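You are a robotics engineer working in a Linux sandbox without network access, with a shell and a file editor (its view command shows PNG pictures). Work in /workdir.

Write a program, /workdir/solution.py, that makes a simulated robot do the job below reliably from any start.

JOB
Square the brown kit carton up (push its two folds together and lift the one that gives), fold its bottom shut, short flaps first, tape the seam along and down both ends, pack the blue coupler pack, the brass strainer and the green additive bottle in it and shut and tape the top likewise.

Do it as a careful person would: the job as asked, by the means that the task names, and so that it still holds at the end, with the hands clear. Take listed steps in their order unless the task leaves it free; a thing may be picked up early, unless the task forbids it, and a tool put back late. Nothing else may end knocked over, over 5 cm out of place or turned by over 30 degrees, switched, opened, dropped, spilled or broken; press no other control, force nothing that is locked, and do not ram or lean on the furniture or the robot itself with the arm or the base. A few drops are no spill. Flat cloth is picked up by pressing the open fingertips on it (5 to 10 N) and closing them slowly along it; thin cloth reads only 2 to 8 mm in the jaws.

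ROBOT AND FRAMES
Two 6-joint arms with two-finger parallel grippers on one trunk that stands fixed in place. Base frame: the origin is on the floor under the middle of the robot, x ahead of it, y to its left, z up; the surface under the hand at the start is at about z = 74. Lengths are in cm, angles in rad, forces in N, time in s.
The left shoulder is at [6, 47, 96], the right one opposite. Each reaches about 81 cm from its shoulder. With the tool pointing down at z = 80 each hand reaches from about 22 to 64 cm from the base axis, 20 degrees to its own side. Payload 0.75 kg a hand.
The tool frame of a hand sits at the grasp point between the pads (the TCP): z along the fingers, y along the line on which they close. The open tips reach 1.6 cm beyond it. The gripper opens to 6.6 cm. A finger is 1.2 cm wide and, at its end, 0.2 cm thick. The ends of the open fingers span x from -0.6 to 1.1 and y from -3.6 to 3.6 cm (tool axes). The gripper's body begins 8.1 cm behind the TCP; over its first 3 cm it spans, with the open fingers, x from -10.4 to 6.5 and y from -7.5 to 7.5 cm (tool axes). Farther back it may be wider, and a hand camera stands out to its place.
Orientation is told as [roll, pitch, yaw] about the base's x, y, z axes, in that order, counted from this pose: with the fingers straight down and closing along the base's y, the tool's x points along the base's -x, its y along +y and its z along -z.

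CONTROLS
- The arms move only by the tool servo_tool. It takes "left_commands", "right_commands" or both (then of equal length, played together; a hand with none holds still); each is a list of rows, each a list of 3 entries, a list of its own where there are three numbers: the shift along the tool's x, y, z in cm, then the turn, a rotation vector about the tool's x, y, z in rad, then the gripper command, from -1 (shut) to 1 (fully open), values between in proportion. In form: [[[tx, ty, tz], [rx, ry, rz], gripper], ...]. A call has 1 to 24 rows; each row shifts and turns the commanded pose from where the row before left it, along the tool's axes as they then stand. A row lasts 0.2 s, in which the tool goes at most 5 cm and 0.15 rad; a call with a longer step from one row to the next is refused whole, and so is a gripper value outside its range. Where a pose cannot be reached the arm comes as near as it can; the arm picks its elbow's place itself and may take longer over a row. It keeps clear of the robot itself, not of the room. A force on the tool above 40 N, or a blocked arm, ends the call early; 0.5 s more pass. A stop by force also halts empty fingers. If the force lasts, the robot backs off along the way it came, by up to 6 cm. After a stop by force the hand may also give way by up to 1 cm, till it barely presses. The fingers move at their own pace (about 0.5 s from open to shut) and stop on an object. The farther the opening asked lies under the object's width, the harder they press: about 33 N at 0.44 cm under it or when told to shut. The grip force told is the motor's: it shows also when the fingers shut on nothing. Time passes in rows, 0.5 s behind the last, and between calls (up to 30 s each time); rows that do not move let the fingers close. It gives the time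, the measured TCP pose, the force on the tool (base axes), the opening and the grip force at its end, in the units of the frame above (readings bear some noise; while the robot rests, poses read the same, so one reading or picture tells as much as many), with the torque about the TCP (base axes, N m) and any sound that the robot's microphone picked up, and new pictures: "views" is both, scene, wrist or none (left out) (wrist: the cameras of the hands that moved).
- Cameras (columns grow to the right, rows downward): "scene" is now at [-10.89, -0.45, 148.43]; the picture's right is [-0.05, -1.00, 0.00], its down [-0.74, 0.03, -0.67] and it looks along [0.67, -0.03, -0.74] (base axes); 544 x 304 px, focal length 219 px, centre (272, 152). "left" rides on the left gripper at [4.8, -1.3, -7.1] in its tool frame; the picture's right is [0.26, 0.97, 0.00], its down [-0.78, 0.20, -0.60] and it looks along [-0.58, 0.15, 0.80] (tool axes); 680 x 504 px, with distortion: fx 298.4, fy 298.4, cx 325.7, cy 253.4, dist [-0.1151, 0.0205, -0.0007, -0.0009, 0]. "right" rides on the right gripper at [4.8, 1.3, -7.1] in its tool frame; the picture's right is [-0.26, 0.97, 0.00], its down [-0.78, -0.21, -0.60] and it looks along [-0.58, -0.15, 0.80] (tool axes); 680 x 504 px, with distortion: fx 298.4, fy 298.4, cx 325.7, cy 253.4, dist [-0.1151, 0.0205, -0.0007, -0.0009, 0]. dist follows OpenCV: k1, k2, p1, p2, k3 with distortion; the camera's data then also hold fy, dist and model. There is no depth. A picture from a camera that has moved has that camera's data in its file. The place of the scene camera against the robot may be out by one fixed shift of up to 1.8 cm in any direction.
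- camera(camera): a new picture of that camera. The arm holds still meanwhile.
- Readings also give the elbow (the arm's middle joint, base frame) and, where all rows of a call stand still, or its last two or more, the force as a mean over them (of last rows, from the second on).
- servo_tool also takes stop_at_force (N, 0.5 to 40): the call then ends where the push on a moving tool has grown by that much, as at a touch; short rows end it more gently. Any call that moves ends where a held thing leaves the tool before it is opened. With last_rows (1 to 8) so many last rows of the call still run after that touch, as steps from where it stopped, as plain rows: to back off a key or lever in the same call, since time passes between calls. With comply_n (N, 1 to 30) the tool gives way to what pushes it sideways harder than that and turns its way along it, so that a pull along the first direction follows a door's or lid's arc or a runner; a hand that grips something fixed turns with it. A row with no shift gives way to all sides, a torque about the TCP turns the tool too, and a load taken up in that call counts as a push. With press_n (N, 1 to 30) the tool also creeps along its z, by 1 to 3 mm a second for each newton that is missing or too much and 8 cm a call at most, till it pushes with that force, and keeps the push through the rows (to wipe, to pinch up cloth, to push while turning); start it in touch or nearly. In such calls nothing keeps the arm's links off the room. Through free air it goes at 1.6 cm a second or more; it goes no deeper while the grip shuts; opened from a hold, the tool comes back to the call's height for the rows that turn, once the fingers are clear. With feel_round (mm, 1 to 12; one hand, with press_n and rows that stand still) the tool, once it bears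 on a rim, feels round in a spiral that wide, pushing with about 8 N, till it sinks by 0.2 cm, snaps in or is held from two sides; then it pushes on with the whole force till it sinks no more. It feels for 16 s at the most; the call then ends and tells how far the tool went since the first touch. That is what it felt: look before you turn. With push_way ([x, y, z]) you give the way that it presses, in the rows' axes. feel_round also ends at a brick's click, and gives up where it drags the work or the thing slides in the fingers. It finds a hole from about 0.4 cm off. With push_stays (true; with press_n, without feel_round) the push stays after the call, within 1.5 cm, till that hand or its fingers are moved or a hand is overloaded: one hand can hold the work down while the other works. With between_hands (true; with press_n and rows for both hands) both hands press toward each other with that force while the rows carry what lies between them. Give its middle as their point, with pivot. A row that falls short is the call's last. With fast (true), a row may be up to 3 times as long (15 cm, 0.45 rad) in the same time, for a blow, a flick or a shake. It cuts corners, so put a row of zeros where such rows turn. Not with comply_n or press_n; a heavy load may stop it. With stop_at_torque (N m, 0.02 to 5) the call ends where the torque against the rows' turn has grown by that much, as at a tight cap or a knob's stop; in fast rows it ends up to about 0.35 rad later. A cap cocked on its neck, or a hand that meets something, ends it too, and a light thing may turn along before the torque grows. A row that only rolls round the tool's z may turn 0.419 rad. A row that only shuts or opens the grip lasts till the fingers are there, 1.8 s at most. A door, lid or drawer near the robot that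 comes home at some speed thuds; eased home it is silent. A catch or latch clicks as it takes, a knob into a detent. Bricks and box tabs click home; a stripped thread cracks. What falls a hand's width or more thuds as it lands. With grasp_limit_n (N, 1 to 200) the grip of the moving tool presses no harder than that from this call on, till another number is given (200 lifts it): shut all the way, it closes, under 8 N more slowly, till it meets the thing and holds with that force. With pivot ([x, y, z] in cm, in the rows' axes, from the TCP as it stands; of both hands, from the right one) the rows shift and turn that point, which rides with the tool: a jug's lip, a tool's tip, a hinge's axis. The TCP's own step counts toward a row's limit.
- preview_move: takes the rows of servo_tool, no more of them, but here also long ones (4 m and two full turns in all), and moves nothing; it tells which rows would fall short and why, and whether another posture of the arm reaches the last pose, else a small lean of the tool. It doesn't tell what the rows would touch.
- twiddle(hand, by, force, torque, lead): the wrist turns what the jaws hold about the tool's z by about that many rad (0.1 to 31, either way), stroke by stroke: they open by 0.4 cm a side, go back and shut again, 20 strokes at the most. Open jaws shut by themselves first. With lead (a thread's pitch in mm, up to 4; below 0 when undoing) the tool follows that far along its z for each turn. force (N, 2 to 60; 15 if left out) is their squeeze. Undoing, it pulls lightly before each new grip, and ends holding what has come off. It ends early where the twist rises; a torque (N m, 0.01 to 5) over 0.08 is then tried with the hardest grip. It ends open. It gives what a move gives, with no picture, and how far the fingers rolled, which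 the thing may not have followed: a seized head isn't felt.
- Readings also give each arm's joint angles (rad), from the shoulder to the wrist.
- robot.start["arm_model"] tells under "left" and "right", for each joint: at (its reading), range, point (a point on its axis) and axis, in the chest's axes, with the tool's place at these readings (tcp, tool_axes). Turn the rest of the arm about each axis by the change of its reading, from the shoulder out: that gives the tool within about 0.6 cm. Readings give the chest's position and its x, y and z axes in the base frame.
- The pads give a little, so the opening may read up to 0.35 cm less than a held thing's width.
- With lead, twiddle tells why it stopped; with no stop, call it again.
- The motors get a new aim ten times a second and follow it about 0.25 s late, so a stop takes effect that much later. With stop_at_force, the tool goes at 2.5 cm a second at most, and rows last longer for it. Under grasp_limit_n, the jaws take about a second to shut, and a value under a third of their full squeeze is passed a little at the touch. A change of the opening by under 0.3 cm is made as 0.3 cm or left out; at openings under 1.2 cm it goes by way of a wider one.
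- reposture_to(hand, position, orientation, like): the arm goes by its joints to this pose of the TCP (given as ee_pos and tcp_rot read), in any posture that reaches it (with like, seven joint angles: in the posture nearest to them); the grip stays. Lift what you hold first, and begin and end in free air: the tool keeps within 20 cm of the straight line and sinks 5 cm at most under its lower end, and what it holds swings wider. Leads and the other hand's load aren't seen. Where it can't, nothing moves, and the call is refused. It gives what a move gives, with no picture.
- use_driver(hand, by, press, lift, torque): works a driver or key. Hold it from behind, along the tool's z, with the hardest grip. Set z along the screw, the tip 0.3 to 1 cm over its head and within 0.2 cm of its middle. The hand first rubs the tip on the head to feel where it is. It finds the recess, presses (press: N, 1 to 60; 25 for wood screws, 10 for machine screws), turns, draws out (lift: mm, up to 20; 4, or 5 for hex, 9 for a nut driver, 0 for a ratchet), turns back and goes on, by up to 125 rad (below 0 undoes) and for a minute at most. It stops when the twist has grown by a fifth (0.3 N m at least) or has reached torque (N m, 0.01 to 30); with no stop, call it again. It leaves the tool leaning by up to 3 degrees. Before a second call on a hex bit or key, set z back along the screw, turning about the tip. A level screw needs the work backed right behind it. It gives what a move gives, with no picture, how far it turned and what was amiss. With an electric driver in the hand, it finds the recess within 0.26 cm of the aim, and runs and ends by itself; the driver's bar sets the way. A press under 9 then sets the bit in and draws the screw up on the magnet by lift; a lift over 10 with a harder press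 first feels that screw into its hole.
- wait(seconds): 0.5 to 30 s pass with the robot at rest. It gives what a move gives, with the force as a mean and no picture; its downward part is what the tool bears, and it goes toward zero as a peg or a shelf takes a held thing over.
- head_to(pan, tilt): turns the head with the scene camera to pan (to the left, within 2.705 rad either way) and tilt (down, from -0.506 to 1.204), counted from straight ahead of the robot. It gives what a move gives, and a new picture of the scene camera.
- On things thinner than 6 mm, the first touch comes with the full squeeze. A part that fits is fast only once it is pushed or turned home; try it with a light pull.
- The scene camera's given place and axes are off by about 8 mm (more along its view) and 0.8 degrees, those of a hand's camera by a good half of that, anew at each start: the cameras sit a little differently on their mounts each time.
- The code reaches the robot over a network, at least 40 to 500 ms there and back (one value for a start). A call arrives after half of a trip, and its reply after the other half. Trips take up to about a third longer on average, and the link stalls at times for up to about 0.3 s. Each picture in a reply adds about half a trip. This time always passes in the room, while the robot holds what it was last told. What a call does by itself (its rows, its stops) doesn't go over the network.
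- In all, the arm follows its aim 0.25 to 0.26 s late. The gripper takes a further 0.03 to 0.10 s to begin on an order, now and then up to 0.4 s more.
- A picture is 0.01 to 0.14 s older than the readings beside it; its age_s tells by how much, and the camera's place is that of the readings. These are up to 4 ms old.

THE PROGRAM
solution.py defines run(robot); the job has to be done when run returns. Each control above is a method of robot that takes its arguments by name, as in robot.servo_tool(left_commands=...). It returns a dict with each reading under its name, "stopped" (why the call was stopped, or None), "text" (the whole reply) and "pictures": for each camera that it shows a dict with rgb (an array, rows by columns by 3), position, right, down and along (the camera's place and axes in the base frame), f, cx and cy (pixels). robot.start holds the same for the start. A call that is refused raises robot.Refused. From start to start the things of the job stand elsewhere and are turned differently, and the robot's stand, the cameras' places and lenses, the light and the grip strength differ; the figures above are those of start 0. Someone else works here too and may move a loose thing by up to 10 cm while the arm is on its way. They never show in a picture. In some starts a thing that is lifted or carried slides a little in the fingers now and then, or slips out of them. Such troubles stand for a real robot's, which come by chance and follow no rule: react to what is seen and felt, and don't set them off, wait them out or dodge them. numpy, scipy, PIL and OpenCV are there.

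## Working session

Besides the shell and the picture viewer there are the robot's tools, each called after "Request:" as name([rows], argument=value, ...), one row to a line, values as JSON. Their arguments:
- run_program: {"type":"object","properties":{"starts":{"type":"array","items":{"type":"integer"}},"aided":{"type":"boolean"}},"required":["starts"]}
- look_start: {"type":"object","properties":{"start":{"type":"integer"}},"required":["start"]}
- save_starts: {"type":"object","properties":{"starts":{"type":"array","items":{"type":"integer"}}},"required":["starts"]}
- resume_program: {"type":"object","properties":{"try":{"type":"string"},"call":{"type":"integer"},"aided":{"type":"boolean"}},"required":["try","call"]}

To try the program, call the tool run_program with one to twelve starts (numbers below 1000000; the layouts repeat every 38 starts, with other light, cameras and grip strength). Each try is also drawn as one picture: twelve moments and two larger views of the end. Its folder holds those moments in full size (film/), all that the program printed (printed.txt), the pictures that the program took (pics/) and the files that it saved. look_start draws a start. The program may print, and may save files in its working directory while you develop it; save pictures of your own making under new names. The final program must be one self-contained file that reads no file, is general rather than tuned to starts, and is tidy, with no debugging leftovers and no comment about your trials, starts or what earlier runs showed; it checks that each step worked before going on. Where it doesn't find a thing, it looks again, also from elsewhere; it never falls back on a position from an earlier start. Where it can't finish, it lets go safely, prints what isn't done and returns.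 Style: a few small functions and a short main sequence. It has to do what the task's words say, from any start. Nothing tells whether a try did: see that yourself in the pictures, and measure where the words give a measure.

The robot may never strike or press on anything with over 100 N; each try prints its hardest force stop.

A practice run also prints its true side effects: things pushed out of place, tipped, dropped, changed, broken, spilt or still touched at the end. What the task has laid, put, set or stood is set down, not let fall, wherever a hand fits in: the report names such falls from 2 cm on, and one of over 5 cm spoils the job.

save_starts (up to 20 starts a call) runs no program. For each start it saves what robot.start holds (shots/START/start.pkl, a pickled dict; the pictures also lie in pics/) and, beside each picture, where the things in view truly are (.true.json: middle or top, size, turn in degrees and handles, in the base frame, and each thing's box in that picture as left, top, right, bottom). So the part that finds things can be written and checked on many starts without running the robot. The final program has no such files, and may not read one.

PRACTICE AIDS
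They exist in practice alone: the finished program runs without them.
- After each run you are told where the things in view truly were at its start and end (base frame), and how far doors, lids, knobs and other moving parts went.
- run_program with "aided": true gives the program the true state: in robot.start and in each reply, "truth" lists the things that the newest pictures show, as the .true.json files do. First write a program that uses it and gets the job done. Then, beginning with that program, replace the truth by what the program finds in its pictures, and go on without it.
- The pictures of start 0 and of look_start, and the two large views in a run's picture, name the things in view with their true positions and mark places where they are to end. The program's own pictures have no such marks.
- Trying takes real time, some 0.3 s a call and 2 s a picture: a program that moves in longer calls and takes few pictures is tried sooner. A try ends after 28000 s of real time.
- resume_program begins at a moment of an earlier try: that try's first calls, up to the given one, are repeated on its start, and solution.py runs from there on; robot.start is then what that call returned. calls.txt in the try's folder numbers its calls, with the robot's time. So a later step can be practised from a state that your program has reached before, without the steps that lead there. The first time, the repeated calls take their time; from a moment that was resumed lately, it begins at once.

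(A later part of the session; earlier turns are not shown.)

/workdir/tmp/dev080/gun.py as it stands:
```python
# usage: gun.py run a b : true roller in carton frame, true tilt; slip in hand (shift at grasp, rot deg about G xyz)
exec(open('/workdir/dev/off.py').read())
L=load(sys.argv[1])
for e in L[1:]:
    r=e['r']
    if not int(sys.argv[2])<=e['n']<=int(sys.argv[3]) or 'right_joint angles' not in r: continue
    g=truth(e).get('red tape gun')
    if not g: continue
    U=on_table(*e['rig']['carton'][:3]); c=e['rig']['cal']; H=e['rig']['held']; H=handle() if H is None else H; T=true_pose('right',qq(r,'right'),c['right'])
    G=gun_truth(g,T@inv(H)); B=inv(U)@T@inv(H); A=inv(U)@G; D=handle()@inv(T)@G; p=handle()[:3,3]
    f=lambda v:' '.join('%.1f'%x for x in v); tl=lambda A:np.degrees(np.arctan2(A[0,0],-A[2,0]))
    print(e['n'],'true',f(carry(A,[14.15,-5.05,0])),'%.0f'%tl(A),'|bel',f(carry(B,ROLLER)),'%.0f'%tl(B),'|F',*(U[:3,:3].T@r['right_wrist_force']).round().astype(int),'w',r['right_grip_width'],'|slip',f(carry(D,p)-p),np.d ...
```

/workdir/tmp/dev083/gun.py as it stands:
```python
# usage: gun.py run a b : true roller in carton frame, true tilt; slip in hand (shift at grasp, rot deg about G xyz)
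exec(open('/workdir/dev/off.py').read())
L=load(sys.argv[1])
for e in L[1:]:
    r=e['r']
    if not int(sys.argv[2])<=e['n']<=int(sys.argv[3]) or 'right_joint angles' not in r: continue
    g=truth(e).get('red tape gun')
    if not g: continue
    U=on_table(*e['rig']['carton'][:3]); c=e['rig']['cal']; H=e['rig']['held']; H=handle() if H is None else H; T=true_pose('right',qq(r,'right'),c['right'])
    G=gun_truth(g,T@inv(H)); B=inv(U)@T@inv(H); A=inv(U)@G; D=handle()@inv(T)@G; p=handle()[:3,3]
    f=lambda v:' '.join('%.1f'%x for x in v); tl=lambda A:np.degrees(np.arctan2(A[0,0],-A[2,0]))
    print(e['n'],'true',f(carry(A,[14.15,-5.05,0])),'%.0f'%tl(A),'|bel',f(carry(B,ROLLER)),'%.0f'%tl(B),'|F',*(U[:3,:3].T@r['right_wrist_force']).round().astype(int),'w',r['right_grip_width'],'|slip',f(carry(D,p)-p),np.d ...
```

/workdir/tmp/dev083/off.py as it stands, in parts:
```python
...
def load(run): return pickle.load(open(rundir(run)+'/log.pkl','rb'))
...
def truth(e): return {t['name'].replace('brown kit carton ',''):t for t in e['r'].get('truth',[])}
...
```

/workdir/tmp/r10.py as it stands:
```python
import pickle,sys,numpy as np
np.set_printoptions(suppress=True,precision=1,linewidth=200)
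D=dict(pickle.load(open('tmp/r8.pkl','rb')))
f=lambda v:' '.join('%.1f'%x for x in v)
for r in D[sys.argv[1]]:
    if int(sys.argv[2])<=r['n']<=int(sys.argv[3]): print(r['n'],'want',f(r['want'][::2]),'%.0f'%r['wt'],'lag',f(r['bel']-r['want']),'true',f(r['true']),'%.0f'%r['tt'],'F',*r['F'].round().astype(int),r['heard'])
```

```bash
cd /workdir && python tmp/r8.py 'runs/083*' && python tmp/r10.py 83.212 345 376; echo; python tmp/r10.py 83.206 340 402; echo;  python tmp/r10.py 83.220 150 215
```

```text
350 want 35.4 2.3 102 lag 0.1 0.0 -0.2 true 35.6 -27.8 -1.1 90 F 2 2 -8 
353 want 6.3 11.5 -49 lag 0.2 0.1 0.1 true 8.7 3.1 10.9 -41 F -4 -4 -4 
354 want 16.0 1.0 0 lag 0.4 0.1 0.3 true 17.2 2.7 1.8 4 F -3 -4 -6 
356 want 14.8 -5.3 -3 lag 0.2 0.1 0.3 true 14.8 0.1 -4.8 -2 F -5 -5 -4 
357 want 13.5 -5.3 -3 lag 0.1 -0.1 -0.6 true 13.6 0.0 -5.7 -2 F 5 6 -4 
358 want 12.5 -4.6 -3 lag -1.7 0.2 -0.6 true 12.3 -0.2 -5.4 0 F 9 7 -3 rip
359 want 12.5 -2.5 -3 lag -2.1 0.2 -0.7 true 12.2 -0.2 -3.4 1 F 4 0 -8 
360 want 13.3 -2.5 -3 lag 0.0 -0.0 0.2 true 13.4 -0.2 -2.4 -2 F -5 -7 -6 
361 want 13.3 -4.6 -3 lag 0.3 0.2 0.3 true 13.7 0.9 -4.4 -1 F 0 1 -2 
362 want 12.5 -4.6 -3 lag -2.8 0.4 -0.2 true 12.3 0.5 -5.5 2 F 9 6 -3 
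363 want 12.5 -2.5 -3 lag -2.9 0.3 -0.6 true 12.4 0.1 -3.9 2 F 5 0 -8 rip
364 want 12.5 -2.5 -3 lag -2.9 0.4 -0.4 true 12.4 0.1 -3.6 2 F 4 3 -5 
365 want 12.5 -0.3 -3 lag -2.9 0.5 -0.5 true 12.3 0.2 -1.6 2 F 2 1 -7 
366 want 13.3 -0.3 -3 lag -0.1 0.1 -0.1 true 13.3 0.3 -0.6 -2 F -4 -5 -5 
367 want 13.3 -2.5 -3 lag 0.2 0.1 0.2 true 13.6 1.4 -2.6 -1 F 0 2 -2 
368 want 12.5 -2.5 -3 lag -2.7 0.6 -0.2 true 12.2 1.4 -3.8 1 F 11 6 -4 
369 want 12.5 -0.3 -3 lag -2.9 0.5 -0.6 true 12.3 0.9 -1.9 1 F 5 -1 -8 rip
370 want 13.0 0.2 -3 lag 0.1 -0.0 -0.2 true 14.2 0.6 -0.8 1 F -3 -5 -6 
371 want 9.4 2.7 6 lag 0.4 0.2 -0.7 true 10.6 0.8 1.5 9 F 4 7 -2 
372 want 9.2 1.0 8 lag 1.0 0.3 0.5 true 10.8 0.7 1.0 11 F 5 7 6 rip
373 want 6.5 1.0 8 lag 2.0 0.0 0.3 true 11.0 0.5 1.0 19 F 7 6 4 
376 want 8.5 2.3 11 lag 0.2 0.2 0.3 true 9.3 1.0 1.9 13 F -2 -6 -6 

340 want 14.8 -5.3 -3 lag 0.3 0.1 0.4 true 15.1 -0.2 -5.0 -2 F -3 -4 -4 
341 want 13.5 -5.3 -3 lag -0.0 -0.1 -0.4 true 13.4 -0.5 -5.8 -3 F 4 5 -4 
342 want 12.5 -4.6 -3 lag -1.7 0.3 -0.5 true 12.4 0.1 -5.6 -0 F 7 5 -4 rip
343 want 12.5 -2.5 -3 lag -2.2 0.4 -0.4 true 12.3 -0.4 -3.5 1 F 5 1 -7 
344 want 13.3 -2.5 -3 lag 0.2 0.4 0.4 true 13.5 -0.3 -2.5 -2 F -3 -5 -5 
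345 want 13.3 -4.6 -3 lag 0.1 0.3 0.2 true 13.4 0.7 -4.7 -2 F 0 1 -2 
346 want 12.5 -4.6 -3 lag -2.6 0.5 -0.4 true 12.2 0.6 -6.0 1 F 10 6 -3 snap, rip
347 want 12.5 -2.5 -3 lag -2.7 0.5 -0.4 true 12.5 0.1 -3.9 1 F 7 2 -7 snap, rip, rip
348 want 12.5 -2.5 -3 lag -2.6 0.6 -0.1 true 12.4 0.0 -3.7 1 F 4 2 -6 
349 want 12.5 -0.3 -3 lag -2.7 0.7 -0.3 true 12.4 -0.0 -1.7 1 F 3 1 -6 
350 want 13.3 -0.3 -3 lag 0.0 0.3 0.4 true 13.6 -0.2 -0.6 -2 F -3 -5 -6 
351 want 13.3 -2.5 -3 lag 0.1 0.2 0.1 true 13.6 1.0 -2.9 -2 F 0 0 -3 
352 want 12.5 -2.5 -3 lag -2.6 0.4 -0.3 true 12.4 0.7 -4.0 0 F 9 6 -4 rip
353 want 12.5 -0.3 -3 lag -2.7 0.5 -0.4 true 12.3 1.0 -1.9 0 F 7 1 -7 rip, rip
354 want 13.0 0.2 -3 lag -0.1 0.4 0.3 true 13.5 0.8 -0.5 -1 F -4 -5 -6 
355 want 9.4 2.7 6 lag 0.1 0.4 -0.5 true 10.2 0.7 1.4 8 F 2 5 -3 
356 want 9.2 1.0 8 lag 0.3 0.5 1.0 true 9.9 0.5 1.2 10 F 2 3 7 rip
357 want 6.5 1.0 8 lag 1.1 0.4 0.9 true 8.1 0.4 1.2 11 F 3 3 8 rip
358 want 6.5 1.0 8 lag 0.3 -0.2 0.3 true 7.2 -0.0 1.2 10 F 0 -2 -3 
359 want 4.0 1.0 8 lag 0.8 0.2 0.3 true 5.2 0.1 1.3 10 F 2 3 5 rip
362 want 4.0 1.0 8 lag 0.6 0.2 0.3 true 4.9 0.1 1.3 10 F 2 3 3 
363 want -1.5 1.1 15 lag 0.7 0.1 0.2 true -0.4 -0.0 1.3 17 F 2 5 4 rip, rip
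364 want -1.5 1.1 15 lag 0.7 0.0 0.1 true -0.4 -0.0 1.3 17 F 1 3 4 
365 want -6.5 1.1 30 lag 0.3 0.2 -0.1 true -5.4 0.1 1.2 32 F 2 -4 1 rip, rip, rip
366 want -6.5 1.1 30 lag 0.3 0.1 -0.2 true -5.4 0.1 1.2 32 F 2 -3 1 
367 want -11.4 1.1 46 lag -0.1 -0.0 -0.4 true -10.8 0.1 1.3 47 F 3 -3 0 rip
368 want -12.2 1.4 48 lag 0.1 0.1 0.2 true -12.1 0.3 1.6 47 F 3 -4 -5 
369 want -14.1 -1.3 68 lag -0.2 0.0 0.3 true -14.3 0.6 -0.9 68 F -2 3 -4 
370 want -13.4 -1.2 68 lag 1.3 -0.1 -0.0 true -13.0 -0.8 -2.1 66 F -7 6 -7 
371 want -12.5 -1.2 68 lag 1.1 -0.2 0.1 true -13.1 -1.8 -2.7 63 F -7 5 -6 
372 want -12.5 -1.2 68 lag 1.0 -0.2 0.1 true -13.1 -3.0 -2.8 62 F -8 5 -6 
373 want -12.5 -2.3 67 lag 0.6 -0.0 0.5 true -13.2 -3.2 -3.7 60 F -9 5 -5 
374 want -12.5 -5.1 64 lag 0.9 -0.1 0.6 true -13.4 -3.6 -6.5 56 F -4 -1 -1 
375 want -13.3 -5.1 64 lag 0.1 0.1 0.5 true -14.3 -2.4 -6.3 56 F 3 -4 -3 
376 want -13.3 -2.3 67 lag -0.2 0.0 0.1 true -14.2 -1.6 -3.8 59 F 3 -5 -4 
377 want -12.5 -2.3 67 lag 0.8 -0.0 0.2 true -13.2 -2.5 -4.0 59 F -6 2 -5 
378 want -12.5 -5.1 64 lag 1.5 -0.1 1.1 true -13.4 -3.4 -6.2 55 F -4 -1 -1 
379 want -13.3 -5.1 64 lag 0.2 0.1 0.5 true -14.0 -1.9 -5.9 58 F 4 -5 -3 
380 want -13.3 -2.3 67 lag 0.2 -0.2 -0.4 true -13.9 -4.0 -4.1 60 F -2 5 -5 
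381 want -12.5 -2.3 67 lag 1.0 -0.1 0.2 true -13.1 -4.4 -4.0 58 F -9 5 -6 
382 want -12.5 -5.1 64 lag 1.5 -0.1 1.0 true -13.2 -5.4 -5.9 56 F -6 1 -1 
383 want -13.3 -5.1 64 lag -0.1 0.0 0.4 true -14.7 -4.2 -6.1 56 F 4 -4 -4 snap
384 want -13.3 -2.3 67 lag -0.1 0.1 0.4 true -14.6 -1.5 -3.4 59 F 4 -5 -4 
385 want -12.5 -2.3 67 lag 0.9 -0.1 0.3 true -13.3 -2.3 -3.7 60 F -7 2 -4 
386 want -12.5 -5.1 64 lag 1.6 -0.3 0.6 true -13.4 -3.4 -6.2 57 F -6 2 -3 
387 want -13.3 -5.1 64 lag -0.1 0.2 0.5 true -14.6 -1.9 -5.8 57 F 5 -4 -3 
388 want -13.3 -2.3 67 lag 0.1 -0.2 -0.5 true -14.4 -5.7 -3.9 60 F -4 5 -6 
389 want -12.5 -2.3 67 lag 1.0 -0.2 0.1 true -13.1 -5.8 -3.6 60 F -9 6 -6 
390 want -12.5 -5.1 64 lag 1.6 -0.2 0.9 true -13.3 -6.9 -5.8 57 F -4 2 -2 
391 want -13.3 -5.1 64 lag -0.1 0.1 0.5 true -15.3 -6.1 -6.0 55 F 2 -2 -3 
392 want -13.3 -2.3 67 lag -0.0 0.0 0.1 true -15.1 -4.3 -3.4 58 F 3 -5 -4 
393 want -12.5 -2.3 67 lag 1.3 -0.1 0.1 true -13.1 -4.5 -3.6 60 F -10 5 -5 
394 want -12.5 -5.1 64 lag 1.7 -0.2 0.7 true -13.3 -5.4 -5.7 57 F -6 1 -2 
395 want -12.5 -5.0 50 lag 1.8 -0.3 0.2 true -13.5 -5.6 -5.6 44 F -4 4 -6 
396 want -12.5 -4.8 43 lag 1.5 -0.1 -0.0 true -13.7 -5.6 -5.3 36 F -5 5 -6 
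397 want -12.7 -4.5 37 lag 1.3 -0.1 -0.2 true -14.2 -5.6 -4.9 30 F -6 5 -6 
398 want -12.7 -3.8 37 lag 1.5 -0.2 -0.2 true -13.9 -5.7 -4.3 30 F -4 1 -8 
399 want -12.5 -3.5 50 lag 1.9 -0.2 0.5 true -13.6 -5.6 -3.9 42 F 2 -4 -5 
400 want -12.7 -3.2 38 lag 1.8 -0.2 -0.2 true -13.9 -5.6 -3.9 30 F -6 5 -6 
401 want -13.1 -3.0 28 lag 1.9 -0.2 -0.1 true -14.4 -5.8 -3.1 21 F -7 4 -4 

162 want 30.9 -5.2 102 lag -0.1 -0.0 -0.4 true 31.9 -26.1 -8.7 89 F 1 1 -8 
165 want 29.2 -4.6 25 lag 0.2 -0.1 -0.1 true 31.6 -19.4 -5.8 29 F -2 -3 -5 
166 want 16.0 1.0 -0 lag -0.1 0.1 -0.2 true 17.9 3.4 0.9 4 F -3 -4 -7 
168 want 14.8 -5.3 -3 lag 0.2 -0.0 -0.0 true 15.7 0.1 -5.7 -2 F -6 -5 -6 
169 want 13.5 -5.3 -3 lag 0.1 -0.1 -0.9 true 14.3 -0.2 -6.6 -3 F 5 7 -2 
170 want 12.5 -4.6 -3 lag -1.7 0.4 -0.8 true 13.1 0.6 -6.3 -1 F 9 6 -3 
171 want 12.5 -2.5 -3 lag -1.9 0.5 0.1 true 13.0 0.5 -3.4 -0 F -1 -6 -7 rip
172 want 12.5 -2.5 -3 lag -1.9 0.5 0.0 true 13.0 0.5 -3.4 -0 F 1 -6 -8 
173 want 12.5 -0.3 -3 lag -1.9 0.3 0.0 true 13.0 0.0 -1.1 -0 F 0 -6 -8 rip, rip
174 want 13.0 0.2 -3 lag 0.1 0.0 -0.1 true 14.1 0.1 -0.6 -2 F -5 -5 -6 
175 want 9.4 2.7 6 lag 0.0 -0.0 -0.7 true 10.5 0.1 1.4 7 F 4 7 -1 
176 want 9.1 1.0 8 lag 0.4 0.2 0.7 true 10.5 0.1 1.1 9 F 3 5 9 rip
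177 want 6.5 1.0 8 lag 0.9 0.0 0.6 true 8.4 0.0 1.1 10 F 3 3 9 rip
178 want 6.5 1.0 8 lag 0.4 -0.1 0.3 true 7.8 0.1 1.1 9 F -1 -4 1 
179 want 4.0 1.0 8 lag 0.6 0.1 0.3 true 5.5 0.1 1.1 9 F 4 5 8 rip
182 want 4.0 1.0 8 lag 0.5 0.0 0.3 true 5.4 0.0 1.1 9 F 3 4 5 
183 want -1.5 1.1 15 lag 0.4 0.0 0.2 true 0.0 0.1 1.1 16 F 2 4 6 rip, rip
184 want -1.5 1.1 15 lag 0.5 0.1 0.2 true 0.1 0.1 1.1 17 F 1 4 6 
185 want -6.5 1.1 30 lag 0.4 0.1 -0.3 true -4.0 0.3 1.2 35 F 2 -4 0 rip, rip
186 want -6.5 1.1 30 lag 0.4 0.1 -0.3 true -4.0 0.3 1.2 35 F 1 -4 1 
187 want -11.4 1.1 46 lag 0.2 -0.0 -0.5 true -9.6 0.5 1.1 49 F 3 -4 0 rip, rip
188 want -12.2 1.4 48 lag -0.1 0.0 -0.2 true -11.3 0.7 1.1 48 F 3 -4 -6 
189 want -14.1 -1.3 68 lag -0.0 -0.1 -0.1 true -13.1 0.8 -1.4 68 F -2 4 -5 
190 want -13.4 -1.2 68 lag 0.7 -0.2 -0.3 true -12.2 0.4 -2.3 67 F -9 5 -4 rip
191 want -12.5 -1.2 68 lag 0.7 -0.2 -0.2 true -12.1 0.3 -2.5 65 F -10 5 -4 
192 want -12.5 -1.2 68 lag 0.6 -0.2 -0.3 true -12.2 0.1 -3.0 64 F -10 5 -4 
193 want -12.5 -2.3 67 lag 0.6 -0.2 -0.1 true -12.2 0.0 -4.2 62 F -10 5 -4 rip
194 want -12.5 -5.1 64 lag 0.7 -0.2 -0.2 true -12.3 0.0 -7.1 58 F -10 5 -4 
195 want -13.3 -5.1 64 lag 0.1 -0.0 0.1 true -13.6 0.3 -6.7 58 F 4 -4 -4 
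196 want -13.3 -2.3 67 lag 0.2 -0.1 0.0 true -13.5 1.1 -4.1 60 F 5 -4 -5 
197 want -12.5 -2.3 67 lag 0.7 -0.2 -0.3 true -12.1 1.0 -4.4 62 F -12 6 -6 
198 want -12.5 -5.1 64 lag 0.8 -0.3 0.2 true -12.1 0.9 -6.5 60 F -11 4 -4 
199 want -13.3 -5.1 64 lag 0.1 -0.1 0.2 true -13.6 1.1 -6.7 58 F 4 -5 -4 
200 want -13.3 -2.3 67 lag 0.1 -0.2 -0.5 true -13.4 -0.8 -4.6 61 F -3 4 -5 
201 want -12.5 -2.3 67 lag 0.6 -0.3 -0.3 true -12.2 -0.9 -4.4 61 F -12 5 -5 
202 want -12.5 -5.1 64 lag 0.7 -0.3 0.1 true -12.3 -1.0 -6.8 58 F -11 4 -4 
203 want -13.3 -5.1 64 lag 0.3 -0.1 0.2 true -13.5 -0.8 -6.7 58 F 4 -4 -4 
204 want -13.3 -2.3 67 lag 0.2 -0.0 0.1 true -13.4 2.0 -4.1 60 F 4 -5 -4 
205 want -12.5 -2.3 67 lag 0.7 -0.1 -0.3 true -12.1 1.9 -4.6 62 F -12 5 -4 
206 want -12.5 -5.1 64 lag 0.8 -0.2 0.0 true -12.0 1.9 -6.8 60 F -12 5 -4 
207 want -13.3 -5.1 64 lag 0.2 -0.2 0.2 true -13.6 1.8 -6.7 58 F 4 -4 -3 
208 want -13.3 -2.3 67 lag 0.1 -0.2 -0.6 true -13.5 -1.7 -4.7 60 F -3 5 -5 
209 want -12.5 -2.3 67 lag 0.7 -0.3 -0.4 true -12.3 -1.7 -4.5 61 F -12 4 -6 
210 want -12.5 -5.1 64 lag 0.7 -0.3 0.0 true -12.3 -2.0 -6.8 58 F -11 5 -3 
211 want -13.3 -5.1 64 lag 0.1 -0.0 0.1 true -13.7 -1.6 -6.8 58 F 3 -4 -4 
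212 want -13.3 -2.3 67 lag 0.1 -0.1 -0.0 true -13.5 0.3 -4.0 60 F 4 -4 -6 
213 want -12.5 -2.3 67 lag 0.7 -0.2 -0.3 true -12.2 0.0 -4.4 62 F -11 4 -5 
214 want -12.5 -5.1 64 lag 0.8 -0.3 -0.1 true -12.4 -0.1 -7.0 58 F -11 5 -4 
215 want -12.5 -5.0 50 lag 1.3 -0.2 -0.3 true -12.2 -0.2 -6.7 45 F -6 5 -5 
```

```bash
cd /workdir && python tmp/r8.py 'runs/083*' 'runs/081*' 'runs/077*' && cat > tmp/r11.py <<'E'
# per pass: compact heard list
import pickle,sys,numpy as np
for name,rows in pickle.load(open('tmp/r8.pkl','rb')):
    if len(sys.argv)>1 and not any(name.startswith(a) for a in sys.argv[1:]): continue
    passes=[]
    for r in rows:
        if abs(r['want'][0]-14.8)<.2 and abs(r['want'][2]+5.3)<.2: passes.append([])
        if passes: passes[-1].append(r)
    for p in passes:
        c=lambda r:(str(r['heard'].count('rip')) if 'rip' in r['heard'] else '.')+('s' if 'snap' in r['heard'] else '')
        far=[r for r in p if r['push'][0]<-1]; top=[r for r in p if r['push'][2]<-1]; near=[r for r in p if r['push'][0]>1]
        up=[r for r in p if abs(r['want'][0]-13)<.1 and abs(r['want'][2]-.2)<.1]
        s=(up[0]['true'][0]-up[0]['bel'][0])-(p[0]['true'][0]-p[0]['bel'][0]) if up else np.nan
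        print(name,p[0]['shape'],p[0]['n'],'far',''.join(map(c,far)),'lag%.1f sh%.1f'%((far[1]['bel']-far[1]['want'])[0],s),'top',''.join(map(c,top)),'near',''.join(map(c,near)), 'y%.1f z%.1f'%(near[-1]['true'][1],min(r['true'][2] for r in near)) if near else '')
E
python tmp/r11.py
```

```text
77.76 e 195 far 11.1 lag-1.6 sh-0.0 top 1111.2.2.1 near 111..s y-0.8 z-5.9
77.76 r 380 far 11.1 lag-1.9 sh0.1 top 11.1.2.2.2 near 1.11s.s y-0.7 z-6.2
77.77 e 153 far 11.2 lag-1.5 sh0.1 top .1.1.2.1.2 near 1.1..s y-0.9 z-6.2
77.77 r 329 far 11.1 lag-1.5 sh0.3 top 12.1.2.2.1 near 1.2s..s y-0.6 z-6.4
77.78 e 163 far 11.1 lag-1.9 sh0.2 top 11.1.2.2.2 near 1.1..s y-0.4 z-6.6
77.78 r 358 far 11.1 lag-2.0 sh0.1 top 11.1.2.2.1 near 1.2s..s y0.2 z-6.5
77.79 e 160 far 11.1 lag-1.8 sh0.2 top 11.1.2.3.1 near 1.1..s y-0.9 z-6.3
77.79 r 334 far 11.1 lag-1.7 sh0.4 top 11.1.2.2.1 near 1.2s..s y-0.3 z-6.1
77.80 e 156 far 11.1 lag-1.6 sh0.4 top 11.1.2.2.2 near 1.1..s y-0.1 z-5.9
77.80 r 351 far 11.1 lag-1.6 sh0.3 top 11.1.2.2.2 near 112s..s y-1.1 z-6.0
77.81 e 173 far 11.1 lag-1.6 sh0.6 top 11.1.2.2.2 near 1.1..s y-0.5 z-6.2
77.81 r 357 far 11.1 lag-1.7 sh0.3 top 11.1.2.2.1 near 1111s.s y0.1 z-5.8
77.82 e 165 far 11.1 lag-1.8 sh0.2 top 11.1.2.1.2 near 1.1..s y-0.2 z-5.9
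77.82 r 349 far 11.1 lag-1.6 sh-0.1 top 11.1.2.2.1 near 1.2s..s y-0.3 z-6.1
77.83 e 160 far 11.1 lag-1.8 sh0.0 top 1111.2.2.2 near 11.1.............s y-1.1 z-7.3
77.83 r 427 far 11.1 lag-1.9 sh0.3 top 11.1.2.2.1 near 1111s.s y-0.9 z-5.8
77.84 e 163 far 11.1 lag-1.9 sh0.2 top 11.1.2.2.1 near 1.1..s y0.2 z-6.3
77.84 r 357 far 11s.1 lag-1.9 sh0.5 top 1111.2.2.2 near 1.1.s y-1.8 z-6.7
77.85 e 165 far 11.1 lag-1.5 sh0.2 top 11.1.2.2.1 near 1.1..s y-0.3 z-5.8
77.85 r 359 far 12s.1 lag-1.8 sh0.1 top 11.1.2.1.1 near 1..1.......s......... y-1.2 z-6.1
77.85 r 488 far 11.1 lag-1.7 sh0.2 top 11.1.2.1.1 near 1.2s..s y-0.0 z-6.0
77.86 e 162 far 11.1 lag-1.7 sh0.2 top 1111.2.2.1 near .11..s y0.7 z-5.9
77.86 r 341 far 11.1 lag-1.5 sh0.5 top 11.1.2.2.1 near 1111s.s y0.0 z-6.1
77.87 e 167 far 11.1 lag-1.5 sh0.6 top 11.1.2.2.2 near 1.1..s y-1.5 z-6.2
77.87 r 358 far 11.1 lag-1.4 sh0.4 top 11.1.2.2.1 near 1111s.s y-0.1 z-6.1
81.206 e 255 far 11.1 lag-1.9 sh0.1 top 11.1.2.2.1 near 1.1..s y0.1 z-6.1
81.206 r 493 far 11.1 lag-2.0 sh0.1 top 11.1.2.2.1 near 1.2s..s y-0.4 z-6.1
81.207 e 197 far 11..1s2 lag-1.7 sh0.5 top .1.1.2.2.1 near ... y0.8 z0.5
81.207 e 292 far 11.1 lag-1.7 sh0.7 top 11.1.2.2.2 near ... y0.4 z0.6
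81.210 e 167 far 11.1 lag-1.8 sh0.4 top 11.1.2.2.2 near 1.1..s y-0.5 z-6.5
81.210 r 351 far 11.1 lag-1.9 sh0.1 top 11.1.2.2.1 near 1.2s..s y-0.4 z-6.6
81.211 e 151 far 11.1 lag-1.8 sh0.0 top 11.1.2.2.2 near 1.1..s y-1.0 z-6.1
81.211 r 332 far 11.1 lag-2.1 sh0.4 top 11.1.2.2.1 near 112s..s y-0.6 z-6.3
81.212 e 159 far 11.2 lag-1.8 sh0.1 top .1.1.2.1.2 near 1...1....... y0.1 z-6.6
81.212 r 360 far 11.1 lag-2.0 sh0.0 top 11.1.2.2.1 near 1.1s..s y-0.5 z-6.4
81.212 r 442 far 11.1 lag-2.1 sh0.0 top 11.1.2.2.1 near 1.2s..s y-0.8 z-5.9
81.216 e 172 far 11.1 lag-1.6 sh0.2 top 11.1.212.2 near 1.1..s y-0.2 z-5.9
81.216 r 354 far 11.1 lag-1.6 sh0.3 top 11.1.2.2.1 near 1111s.s y0.3 z-6.2
81.217 e 196 far 11.1 lag-1.7 sh0.2 top 11.1.2.2.2 near 1.1..s y0.4 z-6.1
81.217 r 378 far 2s1.1 lag-1.6 sh0.5 top 1111.2.2.1 near 1111s.s y-0.2 z-6.0
81.218 e 176 far .1..11 lag-2.1 sh0.1 top 11.1.211.2 near 1.1..s y1.1 z-6.7
81.218 r 362 far 1.1s2s..11 lag-2.2 sh0.4 top 1111.2.2.1 near ....2s.....s y-0.7 z-6.7
81.219 e 157 far 11.1 lag-1.6 sh0.3 top 11.1.2.2.2 near 111..s y-0.1 z-5.6
81.219 r 344 far 11.1 lag-1.9 sh0.2 top 11.1.2.2.1 near 1111s.s y-0.1 z-5.9
81.220 e 199 far .1.1 lag-1.9 sh0.0 top 1111.2.2.1 near 1.1..s y-0.4 z-6.1
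81.220 r 454 far 11.1 lag-1.8 sh0.1 top 11.1.2.2.1 near 1.2s..s y-0.6 z-6.0
81.221 e 155 far 11.1 lag-2.1 sh0.0 top 11.2.2.2.2 near 1.1..s y-1.4 z-6.4
81.221 r 337 far 11.1 lag-2.1 sh0.2 top 11.1.2.2.1 near 1...1.....s y-1.6 z-6.4
81.222 e 157 far 11.1 lag-1.6 sh0.1 top 11.1.2.2.2 near 111..s y-0.5 z-5.6
81.222 r 335 far 11.1 lag-1.9 sh0.0 top 11.1.2.2.1 near 1112s.s y0.7 z-5.4
83.206 e 157 far 11.1 lag-2.0 sh0.3 top 11.1.2.2.2 near .1..1..s y-0.5 z-6.3
83.206 r 340 far 1.1s2s..12 lag-2.2 sh0.6 top 11.1.2.3.1 near ...................... y-5.8 z-6.5
83.206 r 446 far 11.1 lag-2.0 sh0.2 top 11.1.2.2.1 near 11..2s.s y-0.7 z-6.7
83.207 e 161 far 11.1 lag-1.6 sh0.5 top 11.1.2.2.2 near 1..11..s y0.1 z-5.1
83.207 r 345 far 11.1 lag-1.7 sh0.4 top 11.1.2.2.1 near 1...2..s y0.8 z-4.9
83.212 e 156 far .1.1 lag-2.0 sh0.5 top 11.1.2.2.2 near .1..1..s y-0.1 z-6.6
83.212 r 356 far 1..1...1 lag-2.1 sh1.3 top 1. near  
83.212 r 420 far 1..3s...1 lag-2.3 sh2.0 top 11 near  
83.212 r 484 far 1..1...1 lag-2.5 sh1.5 top 11 near  
83.220 e 168 far .1.2 lag-1.9 sh0.3 top 11.1.2.2.2 near 1..1.............s y-0.2 z-7.1
83.220 r 375 far 11.1 lag-2.0 sh0.2 top 11.1.2.2.1 near 11.......1.......s y-3.9 z-7.0
83.223 e 217 far 11.1 lag-1.5 sh0.4 top 11.1.2.2.2 near 1..11..s y-0.4 z-5.4
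83.223 r 402 far 11.1 lag-1.6 sh0.4 top 1111.2.2.1 near 1..112s..s y0.4 z-5.4
83.224 e 158 far 11.1 lag-1.6 sh0.3 top 11.1.2.2.2 near 1..11..s y-0.4 z-5.8
83.224 r 343 far 11.1 lag-1.7 sh0.1 top 11.1.2.2.1 near 1..112s.s y-0.8 z-5.3
83.225 e 182 far 11.1 lag-1.9 sh0.3 top 11.1.2.2.2 near 11..1..s y-0.8 z-6.5
83.225 r 357 far 2s1.1 lag-1.8 sh0.3 top 11.1.2.2.1 near 1...2s1.s y-0.5 z-6.6
83.226 e 160 far 11.1 lag-1.8 sh0.1 top 11.1.2.2.2 near 1..11..s y-0.1 z-5.7
83.226 r 343 far 11.1 lag-1.6 sh0.3 top 11.1.2.2.2 near 1..112s.s y0.6 z-5.5
83.227 e 159 far .1.1 lag-1.6 sh0.4 top 11.1.2.2.2 near 1..11..s y-0.2 z-5.3
83.227 r 364 far 11.1 lag-1.7 sh0.4 top 11.1.2.2.1 near 1..112s.s y-0.3 z-5.7
83.228 e 168 far .1.1 lag-1.6 sh0.2 top 11.1.2.2.1 near 1..11...s y-1.0 z-5.7
83.228 r 353 far 11.1 lag-1.8 sh0.1 top 11.1.2.2.1 near .1.111s.s y-0.6 z-5.6
83.229 e 157 far .1.1 lag-1.7 sh0.2 top 11.1.2.2.2 near 1.1.1..s y-1.1 z-5.9
83.229 r 337 far 11s11 lag-1.5 sh0.1 top 11.1.2.2.1 near 1.1.11s.s y-0.7 z-5.9
83.230 e 223 far 11.1 lag-1.4 sh0.4 top 11.1.2.1.2 near 1...1..s y-0.1 z-6.0
83.230 r 400 far 12s.1 lag-1.6 sh0.2 top 11.1.2.2.1 near 1..111s.s y-0.3 z-5.9
```

```bash
cd /workdir && python dev/gun.py 83.206 367 375; python dev/gun.py 83.220 391 404; python - <<'E'
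exec(open('/workdir/dev/off.py').read())
for run,a,b in (('83.206',367,375),('83.212',355,374)):
  for e in load(run)[1:]:
    if a<=e['n']<=b:
        c=truth(e).get('brown kit carton')
        if c: print(e['n'],c['centre'],c['yaw'],end=' | ')
  print()
E
sed -n 1,232p dev/mot.py | grep -n "def move" -A42
```

```text
367 true -10.5 0.3 12.8 47 |bel -11.5 0.4 12.1 46 |F 3 -3 0 w 2.2 |slip 0.6 0.4 0.0 [-1  5  2] rip
368 true -11.8 0.4 13.0 47 |bel -12.1 0.6 13.0 48 |F 3 -4 -5 w 2.17 |slip 0.7 0.3 0.1 [ 0  5 -1] 
369 true -14.0 0.7 10.6 68 |bel -14.3 0.8 10.4 68 |F -2 3 -4 w 2.17 |slip 0.7 0.3 0.1 [ 1  5 -1] 
370 true -12.6 -0.7 9.4 66 |bel -12.1 0.6 10.2 70 |F -7 6 -7 w 2.2 |slip 0.7 0.3 0.1 [ 3  0 -4] 
371 true -12.8 -1.7 8.8 63 |bel -11.4 0.5 10.4 70 |F -7 5 -6 w 2.27 |slip 0.6 0.2 0.1 [ 6 -3 -7] 
372 true -12.8 -2.8 8.7 62 |bel -11.5 0.5 10.3 70 |F -8 5 -6 w 2.31 |slip 0.6 0.2 0.1 [10 -8 -7] 
373 true -12.9 -3.1 7.7 60 |bel -11.9 0.7 9.6 69 |F -9 5 -5 w 2.34 |slip 0.6 0.2 0.1 [ 11 -10  -8] 
374 true -13.0 -3.5 5.0 56 |bel -11.6 0.6 6.9 66 |F -4 -1 -1 w 2.34 |slip 0.5 0.2 0.1 [ 10 -11  -9] 
375 true -14.0 -2.3 5.2 56 |bel -13.2 0.8 6.8 64 |F 3 -4 -3 w 2.27 |slip 0.5 0.2 0.2 [ 7 -7 -7] 
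391 true 0.0 -0.2 12.6 16 |bel -1.1 0.1 12.7 15 |F 1 4 4 w 2.19 |slip 0.3 0.8 -0.3 [0 9 0] 
392 true -5.0 -0.0 12.7 31 |bel -6.1 0.3 12.5 30 |F 2 -4 1 w 2.19 |slip 0.3 0.7 -0.4 [0 9 1] rip, rip
393 true -5.0 -0.0 12.7 31 |bel -6.2 0.3 12.6 30 |F 2 -4 1 w 2.19 |slip 0.4 0.7 -0.4 [0 9 1] 
394 true -10.2 0.1 12.6 46 |bel -11.4 0.4 12.4 45 |F 4 -4 1 w 2.19 |slip 0.6 0.6 -0.4 [1 9 1] rip
395 true -11.2 0.0 13.1 48 |bel -12.1 0.5 13.2 48 |F 3 -4 -6 w 2.19 |slip 0.7 0.4 -0.4 [-1  9  0] 
396 true -13.1 0.3 10.8 68 |bel -14.1 0.7 10.8 68 |F -3 3 -4 w 2.19 |slip 0.9 0.2 -0.4 [ 0 10  0] 
397 true -11.9 0.1 10.0 68 |bel -12.6 0.6 10.3 69 |F -9 4 -5 w 2.2 |slip 0.8 0.3 -0.4 [ 0  9 -2] rip
398 true -11.9 -0.3 9.4 65 |bel -11.7 0.5 10.5 70 |F -10 5 -4 w 2.26 |slip 0.9 0.3 -0.4 [ 1  8 -4] rip
399 true -11.9 -0.7 8.8 63 |bel -11.7 0.5 10.4 69 |F -10 5 -6 w 2.34 |slip 0.8 0.4 -0.5 [ 1  7 -6] 
400 true -12.0 -1.6 7.3 61 |bel -11.7 0.5 9.2 68 |F -9 5 -6 w 2.38 |slip 0.8 0.4 -0.5 [ 4  3 -8] 
401 true -12.0 -2.2 4.6 58 |bel -11.5 0.3 6.5 66 |F -8 3 -5 w 2.39 |slip 0.8 0.4 -0.6 [ 4  1 -8] 
402 true -13.6 -1.6 5.1 57 |bel -13.1 0.7 7.0 64 |F 4 -4 -4 w 2.39 |slip 0.8 0.4 -0.5 [ 4  2 -8] 
403 true -13.6 -0.7 7.6 59 |bel -13.2 0.7 9.5 67 |F 4 -4 -3 w 2.39 |slip 0.8 0.4 -0.5 [ 4  2 -8] 
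404 true -12.0 -1.5 7.1 59 |bel -11.1 0.5 9.3 69 |F -9 5 -5 w 2.45 |slip 0.8 0.4 -0.5 [ 6 -1 -9] 
367 [34.4, -12.4, 79.7] 153.0 | 368 [34.4, -12.4, 79.7] 153.0 | 369 [34.4, -12.4, 79.7] 153.0 | 370 [34.4, -12.4, 79.7] 153.0 | 371 [34.4, -12.4, 79.7] 153.0 | 372 [34.4, -12.4, 79.7] 153.0 | 373 [34.4, -12.4, 79.7] 153.0 | 374 [34.4, -12.4, 79.7] 153.0 | 375 [34.4, -12.4, 79.7] 153.0 | 
355 [34.3, -12.1, 79.7] 152.0 | 356 [34.3, -12.1, 79.7] 152.0 | 357 [34.3, -12.1, 79.7] 152.0 | 358 [34.3, -12.1, 79.7] 152.0 | 359 [34.3, -12.1, 79.7] 152.0 | 360 [34.2, -12.1, 79.7] 152.0 | 361 [34.2, -12.1, 79.7] 152.0 | 362 [34.2, -12.1, 79.7] 152.0 | 363 [34.2, -12.1, 79.7] 152.0 | 364 [34.2, -12.1, 79.7] 152.0 | 365 [34.2, -12.1, 79.7] 152.0 | 366 [34.2, -12.1, 79.7] 152.0 | 367 [34.2, -12.1, 79.7] 152.0 | 368 [34.1, -12.1, 79.7] 152.0 | 369 [34.1, -12.1, 79.7] 152.0 | 370 [34.1, -12.1, 79.7] 152.0 | 371 [34.1, -12.1, 79.7] 152.0 | 372 [34.1, -12.1, 79.7] 152.0 | 373 [34.1, -12.1, 79.7] 152.0 | 374 [34.1, -12.1, 79.7] 152.0 | 
139:    def move(self, tries=1, **motion):
140-        if not any(self.attempt(**motion) for _ in range(tries)):
141-            raise Stuck('an arm was stopped on its way')
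142-
143-    def floor(self, points):
144-        """The height under which a travelling hand might meet something."""
145-        x = points[:, 0]
146-        height = np.maximum(np.where(x < 22, 13.0, 9.5), np.minimum(1.6 * (x - 58), 30) * (np.abs(points[:, 1] + 20) < 38))
147-        if self.tall is not None:
148-            U, extent = self.tall
149-            height = np.maximum(height, (extent[2] + 1.5) * (np.abs(carry(inv(U), points))[:, :2] < extent[:2] + 5).all(1))
150-        return TABLE + height
151-
152-    def clear_path(self, hand, end):
153-        """Joint vectors to the end: over everything on the table, and off the other arm's side."""
154-        def hull(q):
155-            return carry(true_pose(hand, q, self.cal[hand]), self.hull[hand])
156-        path = np.linspace(self.goal[hand], end, 13)
157-        inmost = min(4, *((SIDE[hand] * hull(q)[:, 1]).min() - 1 for q in path[[0, -1]]))
158-        lift = np.zeros(len(path))
159-        for k, q in enumerate(path):
160-            while (SIDE[hand] * hull(q)[:, 1]).min() < inmost:
161-                q[0] -= 0.02
162-            while lift[k] < 1 and (lambda p: (p[:, 2] < self.floor(p)).any())(hull(q - lift[k] * np.eye(6)[1])):
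163-                lift[k] += 0.02
164-        path[:, 1] -= np.minimum(np.maximum.accumulate(lift), np.maximum.accumulate(lift[::-1])[::-1])
165-        return [*path, end]
166-
167-    def travel(self, speed=22.0, views='none', **ways):
168-        """Take hands through free air to joint vectors, or to the first frames of the ways that they are to follow."""
169-        ends = {h: self.posture(h, w) if isinstance(w, list) else w for h, w in ways.items()}
170-        self.move(speed=speed, views=views, rest=int(views != 'none'), **{h: self.clear_path(h, q) for h, q in ends.items()})
171-        for h, q in ends.items():
172-            if np.abs(self.joints(h) - q).max() > 1.5:
173-                raise Stuck('the %s wrist took another posture' % h)
174-
175-    def posture(self, hand, way):
176-        """The joint vector at the first frame from which the whole way is followed best."""
177-        def cost(q):
178-            path = [q]
179-            for T in way[1:]:
180-                path.extend(self.track(hand, path[-1], T))
181-            pinched = np.maximum(0.12 - np.minimum(path - LOW, HIGH - path), 0).max(0).sum()
```

```bash
cd /workdir; python - <<'E'
import pickle,numpy as np
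o=[]
for name,rows in pickle.load(open('/workdir/tmp/r8.pkl','rb')):
    for r,n in zip(rows,rows[1:]):
        if abs(r['want'][0]-9.15)<.1 and abs(r['want'][2]-1)<.1: o.append((round(r['true'][0],1),r['heard'].count('rip'),n['heard'].count('rip'),round((n['bel']-n['want'])[0],1),round(n['tt']-r['tt'])))
print(sorted(o).__repr__().replace('np.float64','').replace('(','').replace(')','').replace(', ',' '))
E
```

```text
[8.7 1 1 0.6 0 8.7 1 1 0.9 1 9.0 1 1 0.5 1 9.0 1 1 0.6 1 9.2 1 1 0.3 0 9.2 1 1 0.4 1 9.2 1 1 0.5 1 9.2 1 1 0.6 0 9.3 1 1 0.5 0 9.3 1 1 0.7 1 9.4 1 1 0.1 0 9.4 1 1 0.5 1 9.4 1 1 0.6 1 9.4 1 1 0.6 1 9.5 1 1 0.3 1 9.5 1 1 0.4 0 9.5 1 1 0.5 0 9.5 1 1 0.5 0 9.5 1 1 0.5 0 9.5 1 1 0.5 0 9.5 1 1 0.5 1 9.5 1 1 0.6 0 9.5 1 1 0.6 1 9.5 1 1 0.7 0 9.5 1 1 0.7 0 9.5 1 1 1.0 1 9.6 1 1 0.5 1 9.6 1 1 0.7 0 9.6 1 1 0.8 1 9.7 1 1 0.3 0 9.7 1 1 0.6 0 9.7 1 1 0.7 1 9.7 1 1 0.7 1 9.7 1 1 0.8 0 9.7 1 2 0.7 1 9.8 0 1 0.6 0 9.8 1 1 0.4 0 9.8 1 1 0.7 1 9.9 1 1 0.5 1 9.9 1 1 0.6 0 9.9 1 1 0.9 1 9.9 1 1 1.1 1 10.0 1 1 0.4 0 10.0 1 1 0.4 0 10.0 1 1 0.4 1 10.0 1 1 0.6 0 10.0 1 1 0.7 1 10.0 1 1 0.9 0 10.1 1 1 0.2 0 10.1 1 1 0.5 1 10.1 1 1 0.6 0 10.1 1 1 0.8 1 10.2 1 1 0.4 0 10.2 1 1 0.5 0 10.3 0 1 0.7 1 10.3 1 1 0.4 1 10.3 1 1 0.6 1 10.4 1 1 0.4 0 10.4 1 1 0.4 0 10.4 1 1 0.5 0 10.4 1 1 0.5 0 10.4 1 1 0.8 0 10.4 1 1 0.8 1 10.5 1 1 0.2 -1 10.5 1 1 0.5 0 10.5 1 1 0.6 0 10.5 1 1 0.8 0 10.5 1 1 0.9 1 10.6 1 1 0.6 0 10.6 1 1 0.7 0 10.6 1 1 0.8 1 10.7 1 1 0.6 0 10.8 1 0 2.0 7 11.2 0 1 0.3 0 11.4 1 1 0.6 0 12.1 1 1 2.8 6 12.4 1 1 2.9 5]
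```

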